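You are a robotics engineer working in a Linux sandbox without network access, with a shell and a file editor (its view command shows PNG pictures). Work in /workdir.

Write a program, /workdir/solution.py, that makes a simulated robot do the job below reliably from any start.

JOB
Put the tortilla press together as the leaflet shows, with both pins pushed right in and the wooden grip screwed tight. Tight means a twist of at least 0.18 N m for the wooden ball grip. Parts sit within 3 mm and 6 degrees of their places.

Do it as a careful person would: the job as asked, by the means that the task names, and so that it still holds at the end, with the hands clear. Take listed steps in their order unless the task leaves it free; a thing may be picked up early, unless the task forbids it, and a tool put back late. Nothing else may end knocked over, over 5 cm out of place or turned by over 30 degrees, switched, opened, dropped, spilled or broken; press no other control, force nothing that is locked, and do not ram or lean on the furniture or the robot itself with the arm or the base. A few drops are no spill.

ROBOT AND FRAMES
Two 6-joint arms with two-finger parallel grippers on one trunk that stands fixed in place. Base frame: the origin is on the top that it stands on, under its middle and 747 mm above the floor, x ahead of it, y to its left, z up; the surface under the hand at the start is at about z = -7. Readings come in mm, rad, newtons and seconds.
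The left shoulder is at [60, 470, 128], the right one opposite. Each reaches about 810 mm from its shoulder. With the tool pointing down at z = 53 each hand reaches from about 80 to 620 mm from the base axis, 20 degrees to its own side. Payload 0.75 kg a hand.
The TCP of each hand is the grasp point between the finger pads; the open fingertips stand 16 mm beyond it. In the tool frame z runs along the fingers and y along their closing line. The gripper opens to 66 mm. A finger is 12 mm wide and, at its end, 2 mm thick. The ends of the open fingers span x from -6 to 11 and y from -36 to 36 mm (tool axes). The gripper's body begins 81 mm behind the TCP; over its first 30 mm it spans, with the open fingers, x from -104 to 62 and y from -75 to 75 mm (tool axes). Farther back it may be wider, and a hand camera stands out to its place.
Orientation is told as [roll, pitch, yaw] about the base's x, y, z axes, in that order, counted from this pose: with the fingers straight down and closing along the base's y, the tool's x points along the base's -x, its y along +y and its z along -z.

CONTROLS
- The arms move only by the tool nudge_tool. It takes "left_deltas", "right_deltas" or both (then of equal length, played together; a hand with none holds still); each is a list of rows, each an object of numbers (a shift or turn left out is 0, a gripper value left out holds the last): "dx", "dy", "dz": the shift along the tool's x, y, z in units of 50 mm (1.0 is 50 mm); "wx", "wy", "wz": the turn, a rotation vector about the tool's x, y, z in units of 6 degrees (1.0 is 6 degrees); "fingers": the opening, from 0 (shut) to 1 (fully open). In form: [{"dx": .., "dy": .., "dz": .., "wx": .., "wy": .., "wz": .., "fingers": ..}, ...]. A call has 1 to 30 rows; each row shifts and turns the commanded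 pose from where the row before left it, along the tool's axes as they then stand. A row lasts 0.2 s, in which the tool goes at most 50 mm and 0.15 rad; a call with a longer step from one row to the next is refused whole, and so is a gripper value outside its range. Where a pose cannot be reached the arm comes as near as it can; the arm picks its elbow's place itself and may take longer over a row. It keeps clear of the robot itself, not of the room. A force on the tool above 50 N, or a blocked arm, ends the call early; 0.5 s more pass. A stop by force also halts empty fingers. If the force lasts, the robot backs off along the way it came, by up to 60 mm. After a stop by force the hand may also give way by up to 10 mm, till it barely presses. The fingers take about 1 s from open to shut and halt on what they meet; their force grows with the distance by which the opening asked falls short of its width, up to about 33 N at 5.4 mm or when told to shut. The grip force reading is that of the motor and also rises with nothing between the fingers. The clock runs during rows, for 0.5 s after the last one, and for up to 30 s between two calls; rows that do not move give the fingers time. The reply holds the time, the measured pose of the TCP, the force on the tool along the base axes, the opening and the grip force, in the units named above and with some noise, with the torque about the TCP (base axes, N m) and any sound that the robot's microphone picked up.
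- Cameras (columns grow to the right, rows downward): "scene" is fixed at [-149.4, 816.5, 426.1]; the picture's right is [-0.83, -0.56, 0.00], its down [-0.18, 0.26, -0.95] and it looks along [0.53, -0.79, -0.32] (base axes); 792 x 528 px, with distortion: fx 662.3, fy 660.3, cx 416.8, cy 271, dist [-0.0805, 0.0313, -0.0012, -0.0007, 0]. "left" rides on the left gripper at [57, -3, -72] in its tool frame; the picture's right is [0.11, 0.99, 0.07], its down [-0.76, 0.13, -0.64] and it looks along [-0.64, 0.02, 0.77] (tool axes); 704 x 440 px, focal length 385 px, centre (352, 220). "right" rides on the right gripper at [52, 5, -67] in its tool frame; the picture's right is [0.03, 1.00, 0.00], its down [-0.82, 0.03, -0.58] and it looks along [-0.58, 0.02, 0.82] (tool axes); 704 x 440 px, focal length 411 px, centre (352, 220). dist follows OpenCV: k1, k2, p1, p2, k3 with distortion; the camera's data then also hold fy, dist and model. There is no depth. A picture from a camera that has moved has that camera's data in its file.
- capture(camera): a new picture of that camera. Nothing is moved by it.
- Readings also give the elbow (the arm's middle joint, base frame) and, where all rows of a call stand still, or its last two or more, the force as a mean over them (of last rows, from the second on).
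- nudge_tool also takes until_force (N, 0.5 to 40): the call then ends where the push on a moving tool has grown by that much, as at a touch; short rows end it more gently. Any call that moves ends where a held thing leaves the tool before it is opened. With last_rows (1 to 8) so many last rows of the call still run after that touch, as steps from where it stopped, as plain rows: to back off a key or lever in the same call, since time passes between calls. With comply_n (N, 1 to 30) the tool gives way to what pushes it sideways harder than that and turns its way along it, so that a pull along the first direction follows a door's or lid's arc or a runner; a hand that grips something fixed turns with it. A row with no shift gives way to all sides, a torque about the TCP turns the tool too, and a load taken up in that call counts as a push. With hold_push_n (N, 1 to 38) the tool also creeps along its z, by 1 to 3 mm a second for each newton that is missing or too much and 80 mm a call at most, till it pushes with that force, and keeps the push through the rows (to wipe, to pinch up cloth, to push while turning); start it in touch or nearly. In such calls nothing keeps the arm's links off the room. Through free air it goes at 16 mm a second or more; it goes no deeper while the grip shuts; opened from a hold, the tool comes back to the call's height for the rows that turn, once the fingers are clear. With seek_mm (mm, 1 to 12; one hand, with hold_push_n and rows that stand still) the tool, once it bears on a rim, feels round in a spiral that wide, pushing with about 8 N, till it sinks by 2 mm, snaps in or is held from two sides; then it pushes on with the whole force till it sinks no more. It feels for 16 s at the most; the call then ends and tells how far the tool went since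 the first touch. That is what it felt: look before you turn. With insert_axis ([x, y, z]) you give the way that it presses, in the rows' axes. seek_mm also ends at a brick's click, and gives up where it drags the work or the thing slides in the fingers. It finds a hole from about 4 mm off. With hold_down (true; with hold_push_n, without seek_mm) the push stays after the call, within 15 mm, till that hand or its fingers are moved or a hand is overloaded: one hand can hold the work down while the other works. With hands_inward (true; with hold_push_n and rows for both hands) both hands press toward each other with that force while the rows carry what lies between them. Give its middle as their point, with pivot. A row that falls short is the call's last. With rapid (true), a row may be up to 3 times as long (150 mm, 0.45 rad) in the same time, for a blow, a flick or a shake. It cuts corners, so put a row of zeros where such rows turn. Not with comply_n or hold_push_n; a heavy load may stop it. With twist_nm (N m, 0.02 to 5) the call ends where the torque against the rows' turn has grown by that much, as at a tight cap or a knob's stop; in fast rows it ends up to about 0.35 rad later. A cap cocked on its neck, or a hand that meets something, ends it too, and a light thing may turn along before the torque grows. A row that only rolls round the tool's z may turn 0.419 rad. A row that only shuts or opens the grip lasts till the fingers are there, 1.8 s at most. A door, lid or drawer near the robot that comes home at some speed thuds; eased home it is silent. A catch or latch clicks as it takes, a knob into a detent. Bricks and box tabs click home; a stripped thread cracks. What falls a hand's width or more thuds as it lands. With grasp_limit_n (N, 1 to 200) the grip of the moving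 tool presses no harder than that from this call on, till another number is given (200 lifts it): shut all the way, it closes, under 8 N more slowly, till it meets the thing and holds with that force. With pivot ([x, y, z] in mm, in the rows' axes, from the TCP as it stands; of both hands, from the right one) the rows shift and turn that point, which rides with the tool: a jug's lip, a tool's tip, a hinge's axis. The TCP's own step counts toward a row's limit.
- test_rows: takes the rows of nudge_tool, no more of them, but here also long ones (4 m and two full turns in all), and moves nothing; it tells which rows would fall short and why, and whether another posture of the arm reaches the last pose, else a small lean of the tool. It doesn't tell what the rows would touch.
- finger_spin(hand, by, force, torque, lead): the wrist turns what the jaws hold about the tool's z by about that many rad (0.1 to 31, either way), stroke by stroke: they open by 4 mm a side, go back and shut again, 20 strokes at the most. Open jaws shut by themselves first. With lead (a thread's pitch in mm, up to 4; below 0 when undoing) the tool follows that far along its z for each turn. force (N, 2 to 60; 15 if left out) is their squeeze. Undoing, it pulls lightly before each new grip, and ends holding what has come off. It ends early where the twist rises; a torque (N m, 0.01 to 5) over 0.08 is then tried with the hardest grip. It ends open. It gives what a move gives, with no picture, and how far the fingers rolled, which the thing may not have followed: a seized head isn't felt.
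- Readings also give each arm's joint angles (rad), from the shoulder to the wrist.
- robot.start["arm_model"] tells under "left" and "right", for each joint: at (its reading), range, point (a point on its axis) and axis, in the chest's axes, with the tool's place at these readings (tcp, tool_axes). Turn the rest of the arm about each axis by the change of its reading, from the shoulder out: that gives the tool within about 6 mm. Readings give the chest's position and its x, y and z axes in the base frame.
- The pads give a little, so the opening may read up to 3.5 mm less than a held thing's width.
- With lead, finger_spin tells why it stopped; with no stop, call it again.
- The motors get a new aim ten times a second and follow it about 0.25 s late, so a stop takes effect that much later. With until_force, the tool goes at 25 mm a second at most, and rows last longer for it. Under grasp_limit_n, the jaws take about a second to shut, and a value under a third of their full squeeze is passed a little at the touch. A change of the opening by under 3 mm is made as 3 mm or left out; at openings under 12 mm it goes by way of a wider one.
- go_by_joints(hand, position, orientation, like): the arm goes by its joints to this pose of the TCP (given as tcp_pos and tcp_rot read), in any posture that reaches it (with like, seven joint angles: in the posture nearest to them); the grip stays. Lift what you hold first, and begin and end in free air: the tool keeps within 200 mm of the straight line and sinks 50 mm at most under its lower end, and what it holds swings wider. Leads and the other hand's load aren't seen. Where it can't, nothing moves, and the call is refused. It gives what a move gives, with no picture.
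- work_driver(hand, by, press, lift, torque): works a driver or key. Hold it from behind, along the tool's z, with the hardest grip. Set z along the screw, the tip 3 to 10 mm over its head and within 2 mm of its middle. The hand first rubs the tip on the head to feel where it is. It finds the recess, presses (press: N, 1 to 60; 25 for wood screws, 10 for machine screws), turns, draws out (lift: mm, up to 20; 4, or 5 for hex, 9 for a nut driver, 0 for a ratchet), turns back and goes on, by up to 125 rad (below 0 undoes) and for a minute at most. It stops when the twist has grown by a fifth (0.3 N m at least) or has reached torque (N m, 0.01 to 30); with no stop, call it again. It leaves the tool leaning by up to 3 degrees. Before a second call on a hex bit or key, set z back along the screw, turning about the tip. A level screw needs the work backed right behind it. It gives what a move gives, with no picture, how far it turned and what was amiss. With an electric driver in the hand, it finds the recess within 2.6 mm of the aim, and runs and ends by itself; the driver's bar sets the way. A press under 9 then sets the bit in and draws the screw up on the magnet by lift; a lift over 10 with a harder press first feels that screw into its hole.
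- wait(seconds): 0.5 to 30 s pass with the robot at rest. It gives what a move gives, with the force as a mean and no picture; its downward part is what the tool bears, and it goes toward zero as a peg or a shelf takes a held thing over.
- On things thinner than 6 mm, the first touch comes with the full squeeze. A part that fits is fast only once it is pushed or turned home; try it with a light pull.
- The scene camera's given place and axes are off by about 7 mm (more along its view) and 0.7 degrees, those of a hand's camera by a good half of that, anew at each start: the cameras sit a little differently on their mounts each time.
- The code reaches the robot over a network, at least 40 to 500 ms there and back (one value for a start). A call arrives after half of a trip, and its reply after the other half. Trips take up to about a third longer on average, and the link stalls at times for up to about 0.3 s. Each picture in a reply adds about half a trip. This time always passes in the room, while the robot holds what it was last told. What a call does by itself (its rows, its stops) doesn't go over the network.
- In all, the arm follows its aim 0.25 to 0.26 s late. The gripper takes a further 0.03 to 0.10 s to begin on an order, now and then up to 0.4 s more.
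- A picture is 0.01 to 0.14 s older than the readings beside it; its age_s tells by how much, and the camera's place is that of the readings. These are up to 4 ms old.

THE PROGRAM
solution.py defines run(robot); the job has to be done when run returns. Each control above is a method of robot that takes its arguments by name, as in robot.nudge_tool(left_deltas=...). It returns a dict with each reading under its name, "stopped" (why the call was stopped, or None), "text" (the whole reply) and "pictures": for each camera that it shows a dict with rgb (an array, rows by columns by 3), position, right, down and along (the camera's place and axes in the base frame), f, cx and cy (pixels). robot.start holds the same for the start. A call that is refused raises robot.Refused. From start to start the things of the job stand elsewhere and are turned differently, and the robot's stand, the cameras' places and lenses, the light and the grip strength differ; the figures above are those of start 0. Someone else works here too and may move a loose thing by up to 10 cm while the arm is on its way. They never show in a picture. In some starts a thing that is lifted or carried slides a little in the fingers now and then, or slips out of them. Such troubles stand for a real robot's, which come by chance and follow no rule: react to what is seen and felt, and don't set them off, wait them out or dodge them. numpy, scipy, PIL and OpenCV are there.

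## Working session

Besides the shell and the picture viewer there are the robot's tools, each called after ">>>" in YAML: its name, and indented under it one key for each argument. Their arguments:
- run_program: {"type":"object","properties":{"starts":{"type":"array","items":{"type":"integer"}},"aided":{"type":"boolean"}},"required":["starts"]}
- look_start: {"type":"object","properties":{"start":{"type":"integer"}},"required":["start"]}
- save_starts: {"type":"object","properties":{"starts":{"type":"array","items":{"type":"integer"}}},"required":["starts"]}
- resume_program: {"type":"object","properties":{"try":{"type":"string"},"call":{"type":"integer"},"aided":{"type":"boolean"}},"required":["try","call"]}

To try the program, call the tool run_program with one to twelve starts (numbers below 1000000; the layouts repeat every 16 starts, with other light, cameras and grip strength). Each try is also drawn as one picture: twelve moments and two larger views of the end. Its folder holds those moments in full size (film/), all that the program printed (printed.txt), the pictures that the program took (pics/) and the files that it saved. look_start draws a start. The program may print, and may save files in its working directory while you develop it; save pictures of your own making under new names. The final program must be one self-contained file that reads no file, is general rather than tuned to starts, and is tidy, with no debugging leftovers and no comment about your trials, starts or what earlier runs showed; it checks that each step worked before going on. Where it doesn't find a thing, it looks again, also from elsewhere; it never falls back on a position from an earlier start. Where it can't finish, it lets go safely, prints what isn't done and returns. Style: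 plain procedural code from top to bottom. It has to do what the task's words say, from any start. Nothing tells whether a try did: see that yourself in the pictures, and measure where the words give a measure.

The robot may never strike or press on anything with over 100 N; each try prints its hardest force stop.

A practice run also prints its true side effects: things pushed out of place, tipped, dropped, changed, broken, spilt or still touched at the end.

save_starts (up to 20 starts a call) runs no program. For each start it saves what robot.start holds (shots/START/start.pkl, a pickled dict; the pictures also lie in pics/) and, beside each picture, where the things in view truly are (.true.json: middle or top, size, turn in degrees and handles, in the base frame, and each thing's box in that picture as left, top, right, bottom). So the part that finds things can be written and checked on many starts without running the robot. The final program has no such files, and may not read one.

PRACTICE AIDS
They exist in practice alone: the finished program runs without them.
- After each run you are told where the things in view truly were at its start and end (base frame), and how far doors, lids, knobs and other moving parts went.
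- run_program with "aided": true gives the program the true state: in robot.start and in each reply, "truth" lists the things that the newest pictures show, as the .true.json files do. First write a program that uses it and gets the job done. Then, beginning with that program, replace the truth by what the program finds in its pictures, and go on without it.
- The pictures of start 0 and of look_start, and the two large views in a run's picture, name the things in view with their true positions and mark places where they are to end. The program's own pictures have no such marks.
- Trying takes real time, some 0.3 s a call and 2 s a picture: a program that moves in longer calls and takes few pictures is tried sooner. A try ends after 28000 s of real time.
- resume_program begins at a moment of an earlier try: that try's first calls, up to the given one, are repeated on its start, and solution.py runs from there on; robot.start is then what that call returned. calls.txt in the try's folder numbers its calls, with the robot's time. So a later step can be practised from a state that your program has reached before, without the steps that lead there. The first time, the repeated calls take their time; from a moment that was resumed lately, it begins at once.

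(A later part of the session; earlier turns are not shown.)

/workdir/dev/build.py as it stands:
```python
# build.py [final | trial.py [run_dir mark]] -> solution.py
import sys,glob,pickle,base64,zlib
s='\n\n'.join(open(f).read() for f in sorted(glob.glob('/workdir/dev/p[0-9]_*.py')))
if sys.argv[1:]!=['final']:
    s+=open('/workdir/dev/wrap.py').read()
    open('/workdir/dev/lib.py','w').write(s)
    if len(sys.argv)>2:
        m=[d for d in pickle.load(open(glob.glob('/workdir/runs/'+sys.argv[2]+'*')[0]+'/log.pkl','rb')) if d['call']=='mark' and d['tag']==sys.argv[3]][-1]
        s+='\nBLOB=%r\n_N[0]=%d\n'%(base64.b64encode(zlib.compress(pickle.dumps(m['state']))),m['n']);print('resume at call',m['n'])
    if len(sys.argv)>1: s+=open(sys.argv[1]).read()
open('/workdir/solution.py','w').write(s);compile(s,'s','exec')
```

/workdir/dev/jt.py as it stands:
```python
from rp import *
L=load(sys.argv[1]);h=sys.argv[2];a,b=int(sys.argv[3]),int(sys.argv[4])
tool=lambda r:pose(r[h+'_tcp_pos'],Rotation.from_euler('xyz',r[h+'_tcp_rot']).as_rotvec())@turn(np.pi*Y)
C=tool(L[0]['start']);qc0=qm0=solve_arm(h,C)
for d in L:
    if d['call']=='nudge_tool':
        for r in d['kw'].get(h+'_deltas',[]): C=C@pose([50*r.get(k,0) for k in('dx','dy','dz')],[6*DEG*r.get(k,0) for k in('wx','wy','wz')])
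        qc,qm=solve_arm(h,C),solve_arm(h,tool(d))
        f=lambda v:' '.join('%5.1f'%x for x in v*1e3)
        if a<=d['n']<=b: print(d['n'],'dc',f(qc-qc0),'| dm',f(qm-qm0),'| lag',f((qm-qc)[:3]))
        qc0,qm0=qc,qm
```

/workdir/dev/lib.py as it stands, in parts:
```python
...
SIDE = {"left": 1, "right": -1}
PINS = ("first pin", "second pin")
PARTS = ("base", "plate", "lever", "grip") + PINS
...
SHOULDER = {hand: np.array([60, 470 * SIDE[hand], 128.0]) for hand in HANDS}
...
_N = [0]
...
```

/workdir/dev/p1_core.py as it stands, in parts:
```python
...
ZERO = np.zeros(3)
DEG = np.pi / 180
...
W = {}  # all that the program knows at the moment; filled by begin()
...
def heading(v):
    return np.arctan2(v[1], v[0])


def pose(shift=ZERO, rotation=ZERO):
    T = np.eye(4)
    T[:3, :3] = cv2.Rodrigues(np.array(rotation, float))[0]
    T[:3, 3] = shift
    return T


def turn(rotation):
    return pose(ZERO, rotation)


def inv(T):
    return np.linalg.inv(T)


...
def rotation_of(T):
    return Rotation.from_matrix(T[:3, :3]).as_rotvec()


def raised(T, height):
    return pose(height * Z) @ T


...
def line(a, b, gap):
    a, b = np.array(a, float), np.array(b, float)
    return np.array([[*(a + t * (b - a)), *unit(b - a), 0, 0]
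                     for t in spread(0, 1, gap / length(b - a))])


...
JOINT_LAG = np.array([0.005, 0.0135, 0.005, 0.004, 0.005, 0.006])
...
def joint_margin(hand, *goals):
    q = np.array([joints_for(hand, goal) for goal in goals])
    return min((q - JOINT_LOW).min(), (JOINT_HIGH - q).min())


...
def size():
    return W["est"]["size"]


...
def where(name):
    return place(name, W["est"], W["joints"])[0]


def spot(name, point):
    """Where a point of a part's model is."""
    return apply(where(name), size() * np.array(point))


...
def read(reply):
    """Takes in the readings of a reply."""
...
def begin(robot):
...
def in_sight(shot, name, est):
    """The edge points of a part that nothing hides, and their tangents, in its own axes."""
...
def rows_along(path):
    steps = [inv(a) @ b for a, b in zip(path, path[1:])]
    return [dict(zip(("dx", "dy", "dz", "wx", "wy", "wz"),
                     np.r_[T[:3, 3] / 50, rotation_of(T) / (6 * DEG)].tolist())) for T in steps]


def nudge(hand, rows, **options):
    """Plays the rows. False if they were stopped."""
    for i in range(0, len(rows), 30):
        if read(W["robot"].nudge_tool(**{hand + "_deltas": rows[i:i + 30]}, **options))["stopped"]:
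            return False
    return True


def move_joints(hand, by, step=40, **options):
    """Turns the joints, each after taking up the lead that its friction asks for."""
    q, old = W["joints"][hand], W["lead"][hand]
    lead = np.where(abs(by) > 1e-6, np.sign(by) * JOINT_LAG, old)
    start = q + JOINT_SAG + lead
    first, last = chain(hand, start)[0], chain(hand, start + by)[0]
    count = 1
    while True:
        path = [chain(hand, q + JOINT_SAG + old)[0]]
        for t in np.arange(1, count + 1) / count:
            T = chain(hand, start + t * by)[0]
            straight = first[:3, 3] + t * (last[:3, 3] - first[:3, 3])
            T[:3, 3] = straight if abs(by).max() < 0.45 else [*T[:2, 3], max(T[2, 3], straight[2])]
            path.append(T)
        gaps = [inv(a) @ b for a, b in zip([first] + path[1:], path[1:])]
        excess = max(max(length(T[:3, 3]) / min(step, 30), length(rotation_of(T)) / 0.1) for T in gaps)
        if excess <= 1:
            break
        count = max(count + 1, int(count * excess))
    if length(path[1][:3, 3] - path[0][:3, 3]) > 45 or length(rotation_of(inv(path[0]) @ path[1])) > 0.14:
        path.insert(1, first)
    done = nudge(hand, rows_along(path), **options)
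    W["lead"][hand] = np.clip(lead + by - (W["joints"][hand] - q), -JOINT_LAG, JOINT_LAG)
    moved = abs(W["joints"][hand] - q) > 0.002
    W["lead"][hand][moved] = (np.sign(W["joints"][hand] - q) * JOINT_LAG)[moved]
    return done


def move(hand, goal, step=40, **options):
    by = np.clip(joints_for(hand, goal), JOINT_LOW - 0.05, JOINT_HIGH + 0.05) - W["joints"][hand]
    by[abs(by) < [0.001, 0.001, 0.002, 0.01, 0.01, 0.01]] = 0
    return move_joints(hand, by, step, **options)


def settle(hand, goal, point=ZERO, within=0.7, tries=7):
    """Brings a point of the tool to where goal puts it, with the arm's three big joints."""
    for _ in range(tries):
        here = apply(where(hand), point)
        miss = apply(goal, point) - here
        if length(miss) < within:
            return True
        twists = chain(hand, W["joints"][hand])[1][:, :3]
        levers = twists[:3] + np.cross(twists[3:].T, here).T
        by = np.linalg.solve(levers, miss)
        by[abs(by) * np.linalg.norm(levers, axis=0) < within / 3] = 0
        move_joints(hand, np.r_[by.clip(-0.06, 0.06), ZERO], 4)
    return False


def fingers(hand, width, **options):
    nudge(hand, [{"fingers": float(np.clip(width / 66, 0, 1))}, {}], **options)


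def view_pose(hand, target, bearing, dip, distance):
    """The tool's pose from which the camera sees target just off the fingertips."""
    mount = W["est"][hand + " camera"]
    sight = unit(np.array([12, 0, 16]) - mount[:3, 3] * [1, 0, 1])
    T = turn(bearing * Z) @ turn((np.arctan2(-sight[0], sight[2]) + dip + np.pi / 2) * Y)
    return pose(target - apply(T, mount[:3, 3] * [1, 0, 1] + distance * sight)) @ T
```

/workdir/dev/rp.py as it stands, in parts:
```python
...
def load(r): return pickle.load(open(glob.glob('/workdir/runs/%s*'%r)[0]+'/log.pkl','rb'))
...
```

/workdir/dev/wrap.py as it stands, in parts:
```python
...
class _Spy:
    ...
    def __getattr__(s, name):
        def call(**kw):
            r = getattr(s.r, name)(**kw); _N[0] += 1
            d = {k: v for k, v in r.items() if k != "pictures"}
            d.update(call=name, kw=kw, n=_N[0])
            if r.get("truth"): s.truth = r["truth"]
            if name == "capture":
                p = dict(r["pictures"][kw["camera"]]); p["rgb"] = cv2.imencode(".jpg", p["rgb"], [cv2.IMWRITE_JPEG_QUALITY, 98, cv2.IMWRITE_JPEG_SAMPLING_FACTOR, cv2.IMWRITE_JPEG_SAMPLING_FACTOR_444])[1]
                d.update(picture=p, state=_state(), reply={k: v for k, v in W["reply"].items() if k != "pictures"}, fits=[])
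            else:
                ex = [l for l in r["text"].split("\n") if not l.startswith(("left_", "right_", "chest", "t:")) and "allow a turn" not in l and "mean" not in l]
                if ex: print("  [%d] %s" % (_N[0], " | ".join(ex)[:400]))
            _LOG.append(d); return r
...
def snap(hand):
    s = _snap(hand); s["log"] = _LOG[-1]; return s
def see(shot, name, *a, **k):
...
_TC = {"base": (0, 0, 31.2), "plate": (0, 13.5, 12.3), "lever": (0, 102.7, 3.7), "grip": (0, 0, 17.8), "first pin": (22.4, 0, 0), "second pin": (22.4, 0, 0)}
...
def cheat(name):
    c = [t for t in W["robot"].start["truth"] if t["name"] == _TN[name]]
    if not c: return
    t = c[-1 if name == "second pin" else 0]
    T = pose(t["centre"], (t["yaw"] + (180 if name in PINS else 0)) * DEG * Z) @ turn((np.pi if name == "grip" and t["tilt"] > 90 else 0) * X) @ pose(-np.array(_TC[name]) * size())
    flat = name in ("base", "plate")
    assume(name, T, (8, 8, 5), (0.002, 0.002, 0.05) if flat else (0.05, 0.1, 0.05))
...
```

```bash
cd /workdir; sed -n 335,362p dev/p1_core.py; cat dev/mont.py; python3 - <<'E'
import json
print(open('shots/0/pics/'+sorted(__import__('os').listdir('shots/0/pics'))[0]).read()[:300] if 0 else sorted(__import__('os').listdir('shots/0/pics')))
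E
cat shots/0/pics/*scene*.true.json | head -c 3500
```

```text
    for hand in HANDS:
        tool = pose(reply[hand + "_tcp_pos"],
                    Rotation.from_euler("xyz", reply[hand + "_tcp_rot"]).as_rotvec())
        q = solve_arm(hand, tool @ turn(np.pi * Y))
        keep = np.exp(-length(q - W["joints"].get(hand, q)) / 0.7 - 0.01)
        W["joints"] = {**W["joints"], hand: q}
        W["est"][hand] = pose(keep * W["est"][hand][:3, 3], keep * rotation_of(W["est"][hand]))
        W["cov"][SLOT[hand], :] *= keep
        W["cov"][:, SLOT[hand]] *= keep
        loosen(hand, *np.split(WANDER * np.sqrt(1 - keep ** 2), 2))
    return reply


def opening(hand):
    return W["reply"][hand + "_opening"]


def begin(robot):
    W.update(robot=robot, est={"size": 1.03}, parent={}, joints={}, cov=np.zeros((STATES, STATES)),
             lead={hand: -JOINT_SAG for hand in HANDS})
    W["cov"][-1, -1] = 0.04 ** 2
    for hand in HANDS:
        assume(hand + " foot", np.eye(4), 5, 0.003)
        assume(hand + " joints", np.array([0, 0.01, 0, 0, 0.04, 0]), 0.012, (0.025, 0.04, 0.025))
        assume(hand, np.eye(4), WANDER[:3], WANDER[3:])
    read(robot.start)
    for hand in HANDS:
        picture = robot.start["pictures"][hand]
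import sys,cv2,numpy as np
# usage: mont.py out cols scale rot files...
out,cols,sc,rot=sys.argv[1],int(sys.argv[2]),float(sys.argv[3]),int(sys.argv[4])
ims=[]
for f in sys.argv[5:]:
    im=cv2.imread(f)
    if rot: im=im[::-1,::-1].copy()
    im=cv2.resize(im,(int(704*sc),int(440*sc)),interpolation=cv2.INTER_AREA if sc<1 else cv2.INTER_CUBIC)
    cv2.putText(im,f.split('/')[-1][:-4],(4,14),0,0.5,(0,255,255),1); ims.append(im)
while len(ims)%cols: ims.append(ims[0]*0)
cv2.imwrite(out,np.vstack([np.hstack(ims[i:i+cols]) for i in range(0,len(ims),cols)]))
['000_left.json', '000_left.png', '000_left.true.json', '000_right.json', '000_right.png', '000_right.true.json', '000_scene.json', '000_scene.png', '000_scene.true.json']
{"time_s": 0.0, "things": [{"name": "tortilla press base", "centre": [298.0, -46.0, 34.0], "size": [162.0, 223.0, 62.0], "yaw": -80.0, "tilt": 0, "foot_top_z": [2.0, 65.0], "box": [411, 298, 554, 352]}, {"name": "press top plate", "centre": [251.0, 152.0, 15.0], "size": [158.0, 185.0, 25.0], "yaw": 121.0, "tilt": 0, "foot_top_z": [2.0, 27.0], "box": [371, 360, 513, 419]}, {"name": "hinge pin", "centre": [330.0, -316.0, 17.0], "size": [63.0, 18.0, 18.0], "yaw": -80.0, "tilt": 0, "foot_top_z": [8.0, 26.0], "box": [527, 265, 541, 280]}, {"name": "press lever", "centre": [335.0, -199.0, 22.0], "size": [26.0, 222.0, 25.0], "yaw": 102.0, "tilt": 0, "foot_top_z": [9.0, 34.0], "box": [480, 284, 566, 304]}, {"name": "hinge pin", "centre": [422.0, -388.0, 11.0], "size": [63.0, 18.0, 18.0], "yaw": -157.0, "tilt": 0, "foot_top_z": [2.0, 20.0], "box": [490, 255, 521, 265]}, {"name": "wooden ball grip", "centre": [351.0, 332.0, 20.0], "size": [32.0, 32.0, 36.0], "yaw": -158.0, "tilt": 0, "foot_top_z": [2.0, 38.0], "box": [275, 399, 303, 434]}, {"name": "green drying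 board", "centre": [313.0, -43.0, 5.0], "size": [800.0, 291.0, 25.0], "yaw": -80.0, "tilt": 0, "foot_top_z": [-7.0, 17.0], "box": [244, 255, 602, 489]}]}
```

View /workdir/start0/pics/000_scene.png

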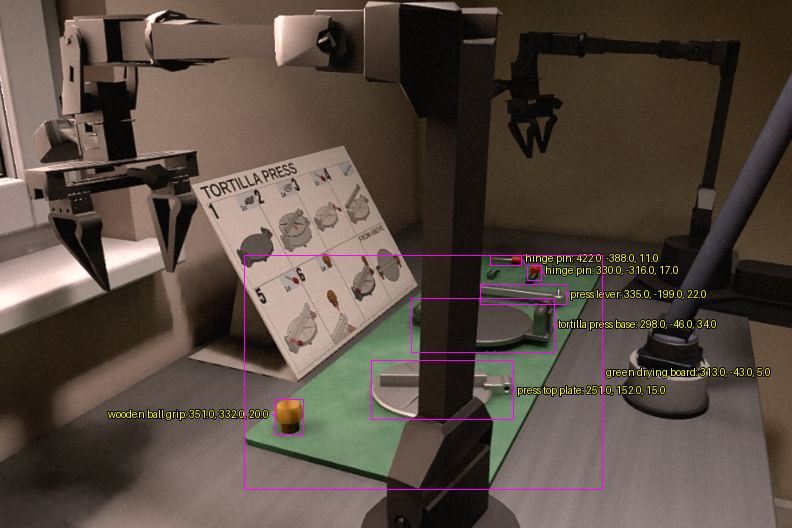

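```bash
cd /workdir; sed -n 296,312p dev/p1_core.py; tail -30 solution.py; cd dev; python3 jt.py 008 right 0 200 | cut -c1-150
```

```text
def corrected(est, change):
    new = {"size": est["size"] * (1 + change[-1])}
    for name in est.keys() - {"size"}:
        step = change[SLOT[name]]
        new[name] = est[name] + step if est[name].ndim == 1 else est[name] @ pose(step[:3], step[3:])
    return new


def loosen(name, shift, rotation):
    """Makes a pose less certain, along and about its own axes."""
    W["cov"][SLOT[name], SLOT[name]] += np.diag(np.r_[shift + ZERO, rotation + ZERO] ** 2)


def assume(name, value, shift, rotation, parent=None):
    W["est"][name], W["parent"][name] = value, parent
    W["cov"][SLOT[name], :] = W["cov"][:, SLOT[name]] = 0
        row=dict(zip(['dx','dy','dz','wx','wy','wz'],map(float,[*d,*w])))
        if fingers is not None: row['fingers']=fingers
        rows.append(row)
    rows+=[{}]*still
    S.cmd[h]=(np.array(p,float),R)
    for i in range(0,len(rows),30):
        r=note(('move ' if i+30>=len(rows) else 'part ')+h,S.robot.nudge_tool(**{h+'_deltas':rows[i:i+30]},**kw))
        ex=[l for l in r['text'].split('\n') if not l.startswith(('left_','right_','chest','t:')) and 'allow a turn' not in l]
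        if ex: print(ex)
    return r
def run(robot):
    init(robot)
    f=lambda a:' '.join('%.1f'%x for x in a)
    h='right';p=np.array([400,-60,120.]);R=D(0,-25,90)
    jmove(h,p,R);q=ik(h,p,R)
    def show(t,E):
        E=np.array(E);print(t)
        for j in range(6): print(' ',j,f(E[:,j]*1e3))
    E=[]
    for k in range(10):
        jmove(h,*fk(h,q-[.03,.05,.03,.03,.03,.03]));jmove(h,p,R);E.append(ik(h,*meas(h))-q)
    show('repeat',E)
    E=[]
    for k in range(24):
        jmove(h,*fk(h,q+k*.0006));E.append(ik(h,*meas(h))-q)
    show('creep .6',E)
    E=[]
    for k in range(6):
        note('w',robot.wait(seconds=3));E.append(ik(h,*meas(h))-q)
    show('wait',E)Traceback (most recent call last):
  File "/workdir/dev/jt.py", line 2, in <module>
    L=load(sys.argv[1]);h=sys.argv[2];a,b=int(sys.argv[3]),int(sys.argv[4])
  File "/workdir/dev/rp.py", line 5, in load
    def load(r): return pickle.load(open(glob.glob('/workdir/runs/%s*'%r)[0]+'/log.pkl','rb'))
                                    ~~~~^^^^^^^^^^^^^^^^^^^^^^^^^^^^^^^^^^^^^^^^^^^^^^^^^^^^^
FileNotFoundError: [Errno 2] No such file or directory: '/workdir/runs/008_start0/log.pkl'
```

```bash
cd /workdir; cat runs/008_start0/printed.txt | cut -c1-220; cd dev; python3 jt.py 007 right 10 50 | cut -c1-150
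```

```text
repeat
  0 -3.0 -4.5 1.3 -4.9 -1.5 -7.3 -2.3 -4.0 -3.7 -0.4
  1 -9.5 -3.6 -3.8 2.1 2.9 2.4 11.9 2.7 2.0 0.3
  2 8.9 -11.7 -5.7 -11.0 -14.4 -9.9 -27.8 -15.8 -16.4 -9.2
  3 -11.5 -16.6 -19.3 -14.7 -15.7 -9.6 -20.2 -13.8 -12.9 -16.2
  4 -7.6 10.4 5.6 1.7 3.8 2.8 7.0 7.7 7.1 0.1
  5 -4.1 -2.3 2.5 -5.4 3.4 -6.9 6.2 -5.7 -3.6 2.1
creep .6
  0 -0.5 -0.8 -0.8 -0.8 -0.6 0.6 0.1 -0.4 2.0 2.0 3.1 4.3 6.4 6.5 6.8 7.4 10.1 10.3 10.2 10.4 10.3 10.6 10.7 10.7
  1 0.8 1.2 1.2 2.3 2.2 7.2 8.5 8.0 6.9 7.0 8.5 8.9 7.9 8.6 8.6 13.3 12.3 12.1 15.6 15.7 16.6 16.3 15.7 15.7
  2 -8.5 -7.2 -7.2 -5.7 -4.9 -1.9 -3.9 1.1 6.3 6.5 4.4 3.5 6.1 4.8 6.2 3.6 5.5 5.7 5.4 4.8 3.8 6.7 7.9 7.9
  3 -15.2 -14.3 -14.3 -15.0 -14.9 -14.6 -13.3 -12.8 -12.6 -12.6 -13.9 -13.0 -12.2 -12.1 -12.9 -10.9 -11.4 -11.9 -0.2 -0.3 0.2 0.6 1.8 1.8
  4 0.0 0.6 0.6 0.4 -0.4 5.8 8.3 3.6 -1.0 -1.3 9.5 11.3 7.0 6.1 11.8 13.5 11.7 9.4 15.8 16.2 13.5 10.9 11.7 11.7
  5 3.0 1.7 1.7 3.1 3.0 6.1 5.3 5.1 5.9 5.8 9.5 10.3 9.5 9.8 11.9 10.9 13.3 13.7 13.3 13.6 13.2 12.5 12.7 12.7
wait
  0 10.7 10.7 10.7 10.7 10.7 10.1
  1 15.7 15.8 15.8 15.8 15.8 15.6
  2 7.9 8.1 8.1 8.1 8.1 7.7
  3 1.8 1.9 1.9 1.9 1.9 1.9
  4 11.7 11.5 11.5 11.5 11.5 12.2
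  5 12.7 12.6 12.6 12.6 12.6 12.2
10 dc 323.6 157.0 -292.4 -316.9 281.1 1487.5 | dm 318.2 165.2 -273.4 -312.3 272.1 1472.5 | lag   1.8   3.3   8.7
12 dc -20.6 -45.6 -57.6  27.8  62.4 -26.9 | dm  -4.1 -35.3 -49.4  19.9  61.4 -12.0 | lag  18.2  13.6  16.8
13 dc  -4.0  44.1 -10.0  -0.3   0.9   0.3 | dm -11.0  24.1  -9.8   4.6  -1.5  -8.4 | lag  11.2  -6.4  17.0
14 dc  13.7 -35.6  12.6  -0.5  -0.6   0.2 | dm   0.6  -7.8  -7.1   2.5   1.7   0.2 | lag  -1.9  21.5  -2.7
15 dc   2.5   0.1  17.5  -0.1   0.0  -0.0 | dm   3.7  -4.6  26.6   0.4  -8.8  -1.3 | lag  -0.7  16.8   6.4
16 dc -11.6  27.5 -22.3   0.2  -0.1  -0.0 | dm  -0.2  14.2 -20.9  -0.7  10.1  -0.3 | lag  10.7   3.5   7.9
17 dc  -1.4 -35.9  11.7   0.1  -0.5  -0.1 | dm  -2.5 -14.9  -1.9  -1.1   1.4   0.9 | lag   9.6  24.5  -5.7
18 dc  12.6  34.1   1.1  -0.5   0.4   0.3 | dm   0.9   7.9   7.4   2.0  -7.6  -1.2 | lag  -2.1  -1.8   0.6
19 dc  -0.4 -31.4  -0.4   0.1   0.1  -0.0 | dm   0.8  -2.9  -0.4  -3.2   7.5   1.6 | lag  -1.0  26.7   0.6
20 dc -28.3  41.4 -31.7   1.2   0.5 -18.0 | dm -25.7  13.6 -22.0   6.9  -3.6 -25.4 | lag   1.6  -1.1  10.3
21 dc  12.0 -29.2  13.7  -0.4   0.1   0.3 | dm   6.2  -4.6  -1.9  -2.9   3.6   1.4 | lag  -4.2  23.5  -5.4
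22 dc -12.5  31.4   3.0   0.6   0.3  -0.4 | dm  -0.1   5.3   5.0  -0.4  -0.5  -0.8 | lag   8.2  -2.7  -3.4
23 dc  -3.4 -28.8 -10.3  -0.1  -0.4   0.1 | dm  -7.3  -6.6   0.3   2.0   0.7  -1.5 | lag   4.3  19.5   7.2
24 dc  14.3  32.9  -3.3  -0.3   0.6   0.1 | dm   7.2  10.7  -3.6  -2.1   1.3   1.6 | lag  -2.9  -2.7   6.9
25 dc -13.0 -31.8  11.6   0.4  -0.5  -0.2 | dm   0.7  -3.6   0.8  -2.9  -0.1   1.1 | lag  10.8  25.4  -3.9
26 dc  -1.9  -0.9   0.1   0.1  -0.0  -0.0 | dm  -0.1  -1.3   0.1   0.0   1.2  -0.2 | lag  12.7  25.0  -3.9
27 dc  -1.5  27.8 -11.2   0.1   0.3  -0.1 | dm  -6.0   2.7   0.2   4.3  -4.1   0.0 | lag   8.2  -0.1   7.5
28 dc  -3.8 -59.7  51.8   0.1  -0.0  -0.1 | dm  -2.3 -38.8  41.0   0.8  -2.9  -0.4 | lag   9.7  20.8  -3.3
29 dc  -5.1  36.1 -13.9   0.2  -0.2  -0.1 | dm  -5.8   9.4   4.4   0.6  -1.0   0.5 | lag   9.0  -5.9  14.9
30 dc  -0.4 -27.5 -17.7  -0.2  -0.4   0.2 | dm  -0.0   2.3 -20.6  -2.2   4.2   0.7 | lag   9.3  23.9  11.9
31 dc  11.5 -28.1  20.1  -0.9  -0.4   0.5 | dm   2.6 -26.7   2.1  -2.9  -4.0   4.0 | lag   0.5  25.3  -6.1
32 dc   1.4  49.4  12.4  -0.7  -0.4   0.4 | dm   1.9  21.0  21.1  -2.0  -5.7   1.3 | lag   0.9  -3.0   2.6
33 dc  -9.4   0.3 -16.4   0.3   0.0  -0.1 | dm  -0.0   2.4  -2.2  -0.1   2.6   0.1 | lag  10.3  -0.9  16.8
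34 dc  -1.6 -28.1  -5.3   0.5  -0.4  -0.2 | dm  -5.1  -8.9  -3.3   5.0  -0.2  -0.9 | lag   6.8  18.3  18.8
35 dc  12.6  34.6  -3.1  -0.9   0.6   0.5 | dm   9.0   8.4  -0.8  -3.3  -0.6   0.8 | lag   3.3  -8.0  21.2
36 dc   6.6  37.2  -3.7   0.1 -45.9   0.1 | dm   4.9  44.1  -8.2  -0.4 -38.8   0.3 | lag   1.5  -1.0  16.7
37 dc -12.1 -34.9  17.1   0.7  -0.4  -0.5 | dm  -3.1 -12.0   1.5   1.8  -4.8   1.8 | lag  10.5  22.0   1.1
38 dc  11.8  27.9   9.0  -0.7  -0.1   0.3 | dm  -1.3   5.3   8.9   0.5  -1.1  -2.8 | lag  -2.5  -0.6   1.1
39 dc   1.4 -31.1  -0.3  -0.1   0.0   0.1 | dm   6.6  -7.0  -0.7  -2.2   8.4   0.8 | lag   2.7  23.5   0.6
40 dc -13.2  34.2 -15.5   0.6   0.5  -0.2 | dm  -3.4   8.8  -2.8   1.8  -6.5   1.4 | lag  12.5  -1.9  13.3
41 dc  -1.5 -32.1  12.6   0.1  -0.1  -0.1 | dm   0.2  -2.8  -1.8  -3.5   7.8  -0.9 | lag  14.3  27.4  -1.1
42 dc -796.7 -544.0 322.7  72.4 471.7 -1066.3 | dm -801.1 -564.7 320.9  85.9 456.3 -1068.5 | lag   9.9   6.8  -2.8
43 dc   0.0   0.0   0.0   0.0   0.0   0.0 | dm  -0.8  -0.1   0.1   1.8   0.6  -1.6 | lag   9.1   6.7  -2.7
45 dc   0.0   0.0   0.0   0.0   0.0   0.0 | dm   0.0   0.0   0.0   0.0   0.0   0.0 | lag   9.1   6.7  -2.7
47 dc   0.0   0.0   0.0   0.0   0.0   0.0 | dm   0.0   0.0   0.0   0.0   0.0   0.0 | lag   9.1   6.7  -2.7
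49 dc   0.0   0.0   0.0   0.0   0.0   0.0 | dm   0.0   0.0   0.0   0.0   0.0   0.0 | lag   9.1   6.7  -2.7
```

```bash
cd /workdir; cat > dev/lay.py <<'E'
import json,glob,numpy as np,cv2
def things(s):
    out={}
    for f in glob.glob('/workdir/shots/%d/pics/*.true.json'%s):
        for t in json.load(open(f))['things']: out[(t['name'],tuple(t['centre']))]=t
    return list(out.values())
if __name__=='__main__':
  ims=[]
  for s in range(16):
    im=np.full((230,400,3),255,np.uint8);k=.36
    P=lambda p:(int(200-p[1]*k),int(222-p[0]*k))
    for y in(470,-470): cv2.circle(im,P((60,y)),int(555*k),(200,200,255),1);cv2.circle(im,P((60,y)),4,(0,0,0),-1)
    for t in things(s):
        a=np.radians(t['yaw']);x=np.array([np.cos(a),np.sin(a)]);y=np.array([-x[1],x[0]]);c=np.array(t['centre'][:2]);sx,sy=t['size'][0]/2,t['size'][1]/2;n=t['name']
        if 'base' in n: cv2.circle(im,P(c),int(sx*k),(0,0,0),1);cv2.line(im,P(c-y*sy),P(c+y*sy),(0,0,0),1);cv2.line(im,P(c+y*97),P(c+y*97+x*80),(0,0,255),1);cv2.line(im,P(c-y*97),P(c-y*97+x*80),(255,0,255),1);cv2.circle(im,P(c+y*105),3,(0,140,255),-1)
        elif 'plate' in n: cv2.circle(im,P(c-13*y),int(sx*k),(255,0,0),1);cv2.line(im,P(c-y*80),P(c+y*sy),(255,0,0),2)
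        else: cv2.polylines(im,[np.array([P(c+i*sx*x+j*sy*y) for i,j in((1,1),(1,-1),(-1,-1),(-1,1))])],True,(0,160,0) if 'board' in n else (0,0,255) if 'pin' in n else (0,140,255) if 'grip' in n else (90,90,90),1)
    cv2.putText(im,str(s),(190,20),0,.6,(0,0,0),1);ims.append(im)
  cv2.imwrite('/tmp/m.png',np.vstack([np.hstack(ims[i:i+4]) for i in range(0,16,4)]))
E
python3 dev/lay.py
```

```text
Traceback (most recent call last):
  File "/workdir/dev/lay.py", line 14, in <module>
    a=np.radians(t['yaw']);x=np.array([np.cos(a),np.sin(a)]);y=np.array([-x[1],x[0]]);c=np.array(t['centre'][:2]);sx,sy=t['size'][0]/2,t['size'][1]/2;n=t['name']
                 ~^^^^^^^
KeyError: 'yaw'
```

View /tmp/m.png

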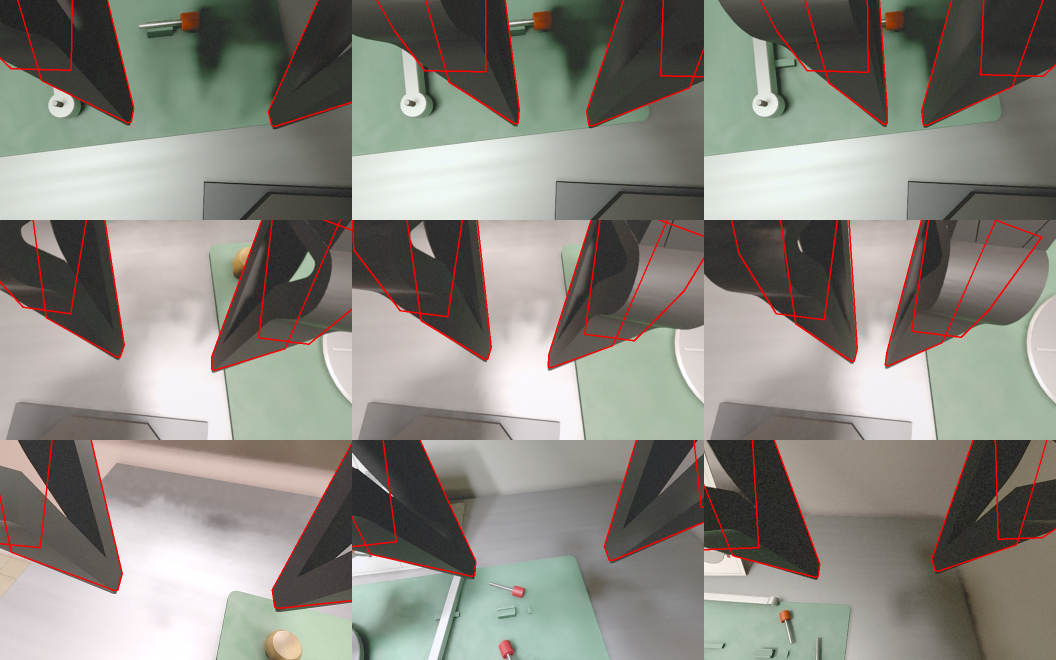

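```bash
cd /workdir; sed -i "s/\['things'\]: out/['things']:\n            if 'yaw' in t and 'leaf' not in t['name']: out/" dev/lay.py; python3 dev/lay.py
```

```text
(no output)
```

View /tmp/m.png

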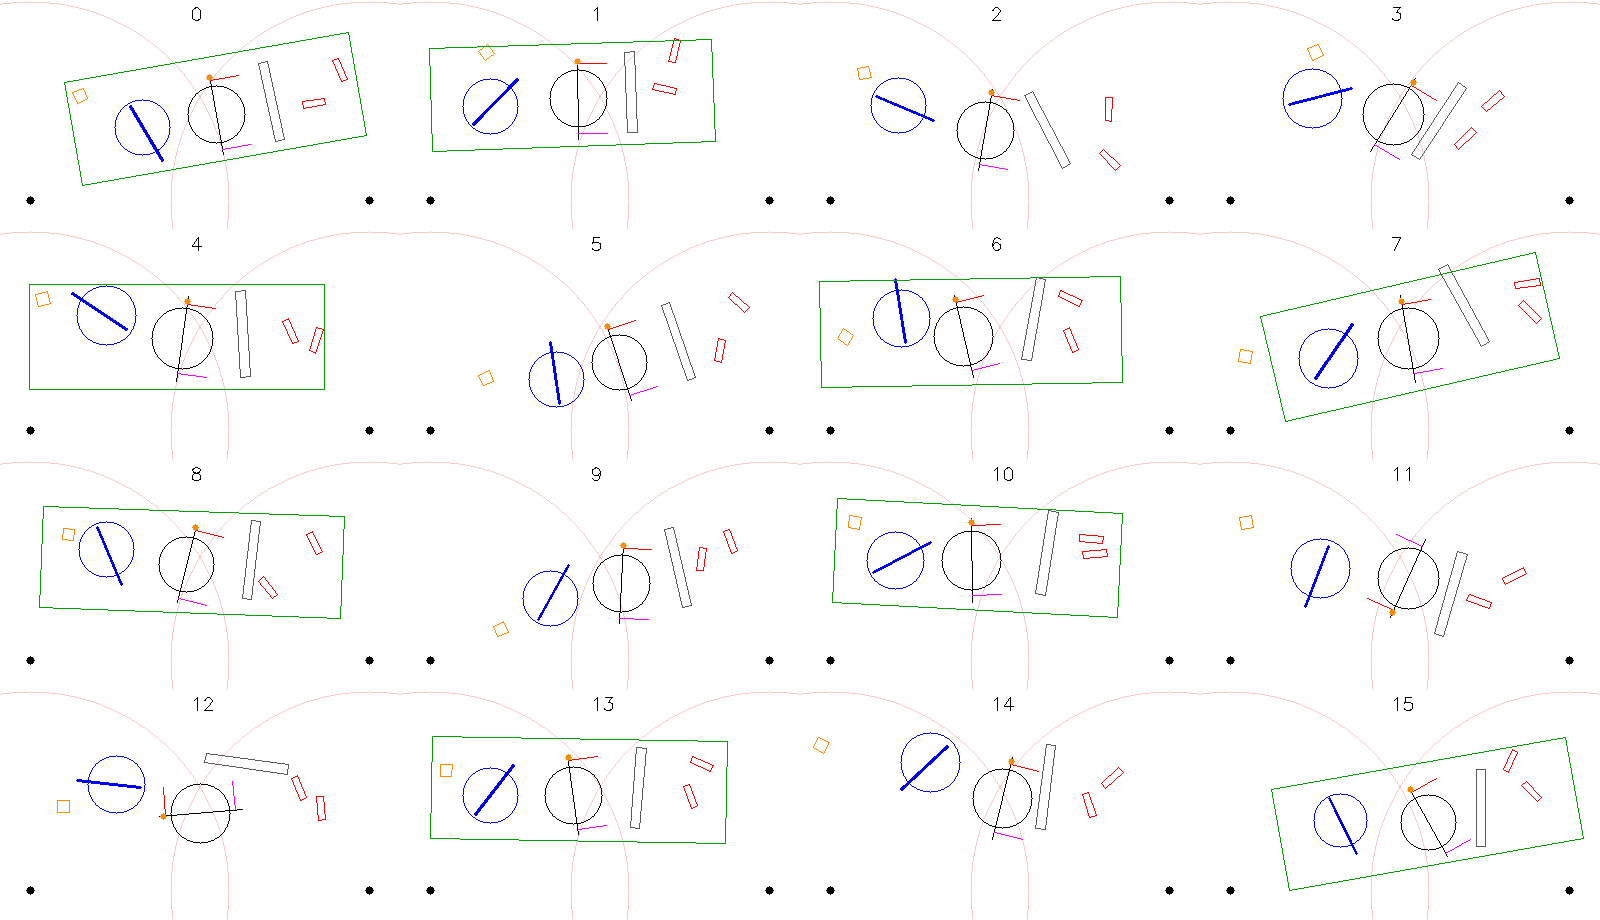

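```bash
cd /workdir; python3 - <<'E'
s=open('dev/p1_core.py').read()
s=s.replace('''def move_joints(hand, by, step=40, **options):
    """Turns the joints, each after taking up the lead that its friction asks for."""
    q, old = W["joints"][hand], W["lead"][hand]
    lead = np.where(abs(by) > 1e-6, np.sign(by) * JOINT_LAG, old)
''','''def move_joints(hand, by, step=40, share=1.0, **options):
    """Turns the joints, each after taking up that share of the lead which its friction asks for."""
    q, old = W["joints"][hand], W["lead"][hand]
    full = np.where(abs(by) > 1e-6, np.sign(by) * JOINT_LAG, old)
    lead = old + share * (full - old)
''')
s=s.replace('''    W["lead"][hand] = np.clip(lead + by - (W["joints"][hand] - q), -JOINT_LAG, JOINT_LAG)
    moved = abs(W["joints"][hand] - q) > 0.002
    W["lead"][hand][moved] = (np.sign(W["joints"][hand] - q) * JOINT_LAG)[moved]
''','''    went = W["joints"][hand] - q
    lead = np.clip(lead + by - went, -JOINT_LAG, JOINT_LAG)
    W["lead"][hand] = lead + (full - lead) * np.clip(went * np.sign(by) / 0.02, 0, 1)
''')
s=s.replace("move_joints(hand, np.r_[by.clip(-0.06, 0.06), ZERO], 4)","move_joints(hand, np.r_[0.8 * by.clip(-0.06, 0.06), ZERO], 2, 0.6)")
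s=s.replace("within=0.7, tries=7","within=1.0, tries=12")
open('dev/p1_core.py','w').write(s)
E
python3 - <<'E'
import pickle
d=pickle.load(open('/workdir/shots/0/start.pkl','rb'))
m=d['arm_model']['left'];print(type(m), [j['range'] for j in m['joints']] if isinstance(m,dict) and 'joints' in m else m)
E
cat > dev/t_settle.py <<'E'
def trial(robot):
    begin(robot);h='right';rg=np.random.default_rng(0)
    g=pose((380,-60,130))@turn(60*DEG*Z)@turn((np.pi-.3)*Y);move(h,g)
    for k in range(14):
        g=pose(rg.normal(0,8,3))@g;move(h,g,10);e=where(h)[:3,3]-g[:3,3];n=_N[0];ok=settle(h,g);print(' settle',e,ok,_N[0]-n,where(h)[:3,3]-g[:3,3],rotation_of(inv(g)@where(h))/DEG)
    fingers(h,0)
    g=pose((240,-400,60))@turn(np.pi*Y);move(h,raised(g,60));move(h,g)
    def sh(d,n=3,**k):
        v=where(h)[:3,:3].T@np.array(d,float)/n
        ok=nudge(h,rows_along([pose(v*i) for i in range(n+1)])+[{},{}],**k);r=W['reply'];print(d,k,ok,np.array(r[h+'_tcp_pos']),np.array(r[h+'_ft_force']))
    for d in (-10,-10,-10,-10,-10,-10,-10,0,10,10,10,10,10,10,10): sh((0,0,d))
    sh((0,0,-70),14,until_force=8);sh((0,0,0));sh((0,0,-5));sh((0,0,5));sh((0,0,5));sh((0,0,5));sh((0,0,5));sh((0,0,5))
    sh((0,0,-45),9)
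    for d in ((0,10,0),(0,10,0),(0,10,0),(0,-30,0),(10,0,0),(10,0,0),(-20,0,0),(0,0,45)): sh(d)
E
python3 dev/build.py dev/t_settle.py
```

```text
<class 'dict'> {'at': [-0.00262, -0.0672, 0.0, 1.61583, -0.00122, 1.61565, -0.00035], 'range': [[-3.05433, 3.05433], [-1.81514, 1.22173], [0.0, 0.0], [0.03491, 3.10669], [-3.05433, 3.05433], [-1.8326, 2.19911], [-3.05433, 3.05433]], 'point': [[60.0, 470.0, -48.0], [60.0, 470.0, 0.0], [60.0, 470.0, 0.0], [99.3, 470.1, 303.4], [299.2, 470.6, 307.8], [399.2, 470.9, 310.0], [396.8, 471.0, 205.3]], 'axis': [[0.0, 0.0, -1.0], [-0.0026, 1.0, 0.0], [0.0, 0.0, 0.0], [-0.0026, 1.0, 0.0], [-0.9998, -0.0026, -0.0221], [-0.0027, 1.0, 0.0013], [0.0229, -0.0012, 0.9997]], 'slides': [False, False, False, False, False, False, False], 'tcp': [394.7, 471.1, 110.3], 'tool_axes': [[-0.9998, -0.0032, 0.0221], [-0.0031, 1.0, 0.0013], [-0.0221, 0.0012, -0.9998]]}
```

>>> run_program:
  starts: [0]
  aided: true

```text
start 0: the program ran to its end; ended at 168 s after 110 calls; force stops 3, the hardest at 63 N; side effects: none; picture: runs/009_start0/film.png
truly, at the start (base frame, mm): tortilla press base middle [298.0, -46.0, 34.0], turned -80.0 degrees; press top plate middle [251.0, 152.0, 15.0], turned 121.0 degrees; hinge pin middle [330.0, -316.0, 17.0], turned -80.0 degrees; press lever middle [335.0, -199.0, 22.0], turned 102.0 degrees; hinge pin middle [422.0, -388.0, 11.0], turned -157.0 degrees; wooden ball grip middle [351.0, 332.0, 20.0], turned -158.0 degrees; green drying board middle [313.0, -43.0, 5.0], turned -80.0 degrees
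truly, at the end (base frame, mm): tortilla press base middle [378.0, -76.0, 34.0], turned -77.0 degrees; press top plate middle [257.0, 155.0, 15.0], turned 123.0 degrees; hinge pin middle [351.0, -310.0, 17.0], turned -81.0 degrees; press lever middle [352.0, -193.0, 22.0], turned 104.0 degrees; hinge pin middle [446.0, -382.0, 11.0], turned -155.0 degrees; wooden ball grip middle [351.0, 338.0, 20.0], turned -156.0 degrees; green drying board middle [325.0, -38.0, 5.0], turned -78.0 degrees
 [-0.6 -0.1 -2.9]
  [89] stops so far: 2, the hardest at 58 N
(0, 0, 10) {} True [ 250.7 -395.6   43.4] [ 0.5  0.1 -2.6]
  [90] stops so far: 2, the hardest at 58 N
(0, 0, 10) {} True [ 250.2 -395.5   53.6] [ 0.2 -0.9 -2.5]
  [91] stops so far: 2, the hardest at 58 N
(0, 0, 10) {} True [ 250.1 -395.6   63. ] [ 0.5  0.1 -3. ]
  [92] stops so far: 2, the hardest at 58 N
(0, 0, 10) {} True [ 248.6 -396.2   73.6] [ 0.7 -1.2 -2.3]
  [93] stops so far: 2, the hardest at 58 N
(0, 0, 10) {} True [ 248.3 -396.2   82. ] [ 0.3 -1.4 -3.1]
  [94] stops so far: 2, the hardest at 58 N
(0, 0, -70) {'until_force': 8} True [ 257.4 -392.2   19.1] [0.8 0.3 6.3]
  [95] stops so far: 2, the hardest at 58 N
(0, 0, 0) {} True [ 257.5 -392.2   19.1] [ 0.5 -0.2  5.7]
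  [96] stops so far: 2, the hardest at 58 N
(0, 0, -5) {} True [ 257.5 -392.3   18.6] [-7.3 -2.5 26.5]
  [97] stops so far: 2, the hardest at 58 N
(0, 0, 5) {} True [ 257.5 -392.2   19.1] [1.6 1.6 3.4]
  [98] stops so far: 2, the hardest at 58 N
(0, 0, 5) {} True [ 253.8 -393.7   21. ] [ 1.8  0.3 -1.6]
  [99] stops so far: 2, the hardest at 58 N
(0, 0, 5) {} True [ 251.2 -394.6   24.4] [ 0.3 -0.5 -3.8]
  [100] stops so far: 2, the hardest at 58 N
(0, 0, 5) {} True [ 251.3 -394.5   30.9] [ 0.7 -0.3 -2.6]
  [101] stops so far: 2, the hardest at 58 N
(0, 0, 5) {} True [ 250.4 -394.8   34.7] [ 0.   0.5 -3.3]
  [102] stops so far: 3, the hardest at 63 N | stopped in row 8 (right hand): the force on the tool passed its limit at 63 N (the readings are from after the stop); the commanded pose is now the measured one
(0, 0, -45) {} False [ 263.9 -390.6   19.8] [3.7 0.9 1.8]
  [103] stops so far: 3, the hardest at 63 N
(0, 10, 0) {} True [ 261.2 -386.1   19.5] [-3.6 -6.4  6.6]
  [104] stops so far: 3, the hardest at 63 N
(0, 10, 0) {} True [ 258.2 -374.7   19.3] [-3.4 -2.3  2.6]
  [105] stops so far: 3, the hardest at 63 N
(0, 10, 0) {} True [ 258.6 -368.8   18.9] [-4.7 -8.5 11.4]
  [106] stops so far: 3, the hardest at 63 N
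(0, -30, 0) {} True [ 262.2 -387.9   19.6] [2.1 3.6 1.4]
  [107] stops so far: 3, the hardest at 63 N
(10, 0, 0) {} True [ 264.2 -390.1   18.9] [-10.    0.6  11.8]
  [108] stops so far: 3, the hardest at 63 N
(10, 0, 0) {} True [ 273.3 -390.6   18.8] [-11.7  -0.4  10.9]
  [109] stops so far: 3, the hardest at 63 N
(-20, 0, 0) {} True [ 264.7 -392.    19.8] [ 4.6 -0.1  2.2]
  [110] stops so far: 3, the hardest at 63 N
(0, 0, 45) {} True [ 255.4 -395.4   58.8] [ 0.5  0.2 -2.3]
== end at call 110 t=168
cpu 0 s
```

```bash
cd /workdir; grep -v "^  \[.*N$" runs/009_start0/printed.txt | head -32 | cut -c1-260
```

```text
 settle [ 2.  -1.   0.6] True 7 [-0.3  0.3 -0.2] [ 0.4  0.4 -0.2]
 settle [ 0.5  0.4 -0.4] True 0 [ 0.5  0.4 -0.4] [-0.   0.2 -0.2]
 settle [-1.  -0.4 -1.7] True 3 [ 0.2 -0.2 -0.6] [-0.2  0.   0.3]
 settle [1.2 2.4 1.3] True 5 [-0.1 -0.3  0.1] [-0.2 -0.2 -0.4]
 settle [2.  1.1 5.6] True 5 [-0.2  0.1  0.3] [ 0.3 -0.  -0.2]
 settle [1.2 0.2 1. ] True 1 [ 0.6 -0.4  0.2] [ 0.2 -0.1  0.1]
 settle [-2.8 -3.2 -4. ] True 1 [-0.4  0.3 -0.5] [ 0.1  0.  -0.4]
 settle [-0.9  1.   0.6] True 1 [0.5 0.7 0.3] [-0.3  0.1  0.1]
 settle [ 0.8  1.8 -0.8] False 12 [-1.6 -1.3 -2.2] [-0.2 -0.2  0.8]
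 settle [1.  2.3 4. ] True 1 [-0.4 -0.   0.3] [-0.2 -0.2  0.1]
 settle [-0.8  1.6  1.5] True 8 [-0.2 -0.4  0.4] [-0.5 -0.1  0.6]
 settle [-2.9 -1.1 -3.1] True 1 [ 0.4 -0.3 -0.1] [0.2 0.4 0.2]
 settle [ 2.6 -0.   2. ] False 12 [ 0.3  0.7 -0.3] [ 0.2 -0.1 -0.2]
 settle [-2.  -0.4 -0.2] True 3 [-0.1 -0.8  0.6] [-0.1 -0.1 -0.1]
(0, 0, -10) {} True [ 248.6 -394.1   47.5] [ 1.3 -0.3  0.9]
(0, 0, -10) {} True [ 248.  -394.4   37.8] [0.1 0.5 2.5]
(0, 0, -10) {} True [ 249.8 -393.6   27.3] [0.8 0.3 2.4]
(0, 0, -10) {} True [ 249.  -394.    18.3] [-0.8 -2.5 12. ]
  [83] stops so far: 1, the hardest at 54 N | stopped in row 4 (right hand): the force on the tool passed its limit at 54 N (the readings are from after the stop); the commanded pose is now the measured one
(0, 0, -10) {} False [ 252.2 -394.    18.8] [-1.  -0.8  4.6]
(0, 0, -10) {} True [ 254.9 -393.4   18.3] [-13.2  -8.2  45. ]
  [85] stops so far: 2, the hardest at 58 N | stopped in row 2 (right hand): the force on the tool passed its limit at 58 N (the readings are from after the stop); the commanded pose is now the measured one
(0, 0, -10) {} False [ 256.1 -393.4   19. ] [0.3 0.3 3.5]
(0, 0, 0) {} True [ 256.1 -393.4   19.1] [ 0.2 -0.1  2.3]
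(0, 0, 10) {} True [ 251.7 -394.7   23.3] [-0.3  0.6 -3.9]
(0, 0, 10) {} True [ 251.6 -395.4   34.3] [-0.6 -0.1 -2.9]
(0, 0, 10) {} True [ 250.7 -395.6   43.4] [ 0.5  0.1 -2.6]
(0, 0, 10) {} True [ 250.2 -395.5   53.6] [ 0.2 -0.9 -2.5]
(0, 0, 10) {} True [ 250.1 -395.6   63. ] [ 0.5  0.1 -3. ]
(0, 0, 10) {} True [ 248.6 -396.2   73.6] [ 0.7 -1.2 -2.3]
(0, 0, 10) {} True [ 248.3 -396.2   82. ] [ 0.3 -1.4 -3.1]
(0, 0, -70) {'until_force': 8} True [ 257.4 -392.2   19.1] [0.8 0.3 6.3]
```

View /workdir/runs/009_start0/film.png

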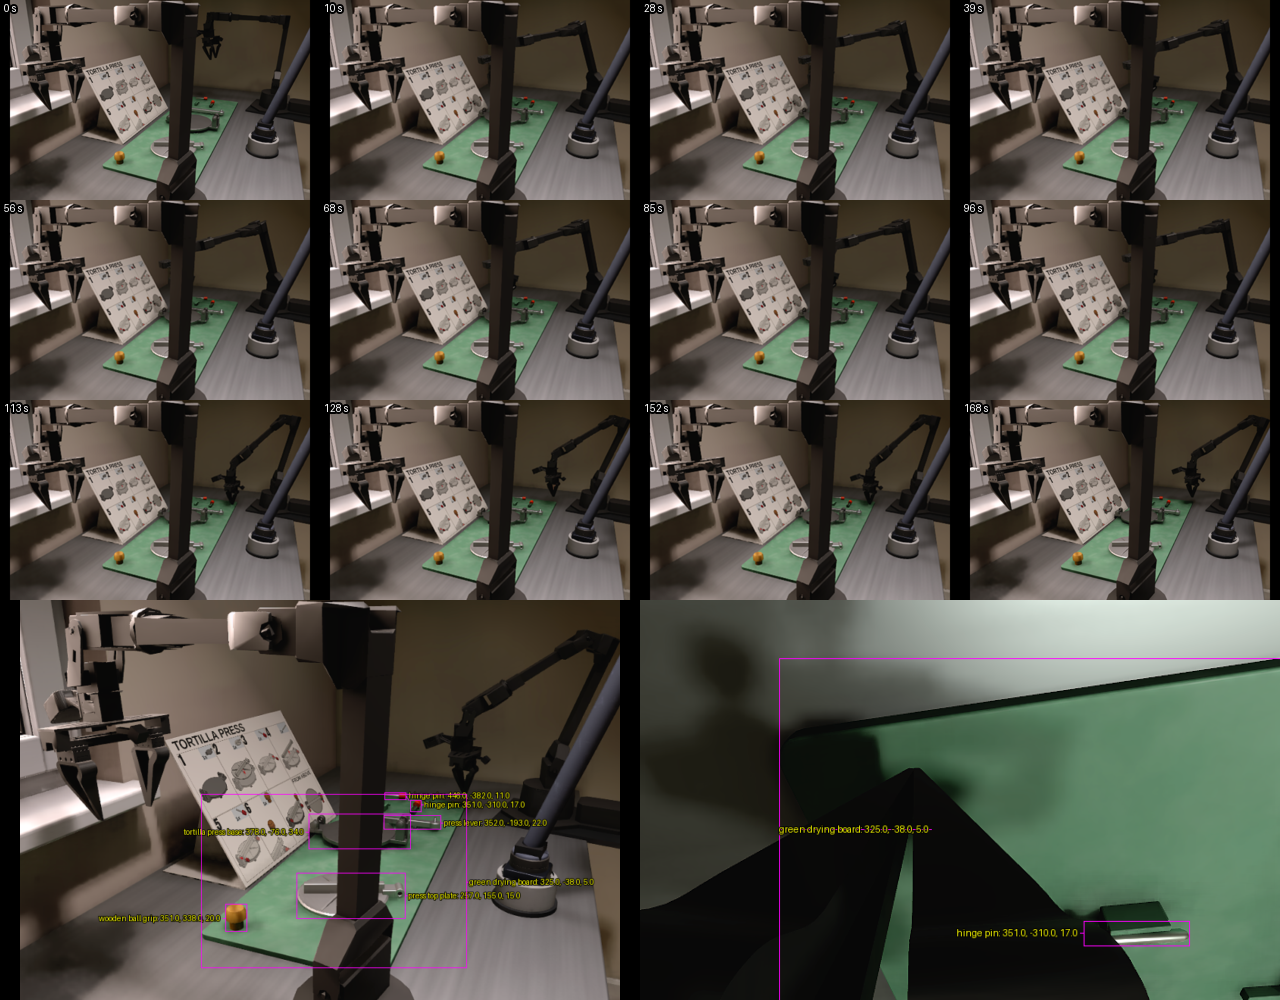

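```bash
cd /workdir
cat > dev/t_survey.py <<'E'
def trial(robot):
    begin(robot)
    def go(hand,g):
        if joint_margin(hand,g)<0: return False
        h=max(130,g[2,3]);a=where(hand)
        if a[2,3]<120: move(hand,raised(a,130-a[2,3]))
        move(hand,raised(g,h-g[2,3]))
        if h>g[2,3]: move(hand,g)
        return True
    def recheat():
        W['robot'].start={**robot.start,'truth':W['robot'].truth}
    for n in PARTS: cheat(n)
    move('left',view_pose('left',np.array([330,400,0]),-20*DEG,70*DEG,350))
    for hand,views in(('right',[((330,-340),40,70,350),((330,-190),65,70,350),((310,-10),70,55,360)]),('left',[((300,420),-10,70,370),((330,230),-60,70,350),((310,40),-70,55,360)])):
        shots=[]
        for tg,az,el,d in views:
            g=view_pose(hand,np.array([*tg,0]),az*DEG,el*DEG,d);move(hand,g);shots.append(snap(hand))
            see(shots[-1],hand)
        for s in shots[::-1]:
            for n in PARTS:
                if n in W['est'] and len(in_sight(s,n,W['est'])[0])>(150 if n in('base','plate') else 50) and n not in PINS: see(s,n)
        for n in ['base']+(['lever',*PINS] if hand=='right' else ['plate','grip']):
            if n not in W['est']: continue
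            c=spot(n,_TC[n]);b=heading(c-SHOULDER[hand])
            for az,el,d in((35,45,230),(-35,55,230)):
                if go(hand,view_pose(hand,c,b-SIDE[hand]*az*DEG,el*DEG,d)):
                    s=snap(hand)
                    if n not in PINS: see(s,n)
        print(hand,W['est'][hand+' joints']*1e3,W['est'][hand+' foot'][:3,3],'size %.3f'%size())
        tg,az,el,d=views[0];go(hand,view_pose(hand,np.array([*tg,0]),az*DEG,el*DEG,d))
E
sed -i 's/and "mean" not in l\]/and "mean" not in l and not l.startswith("stops so far")]/' dev/wrap.py; python3 dev/build.py dev/t_survey.py
```

```text
(no output)
```

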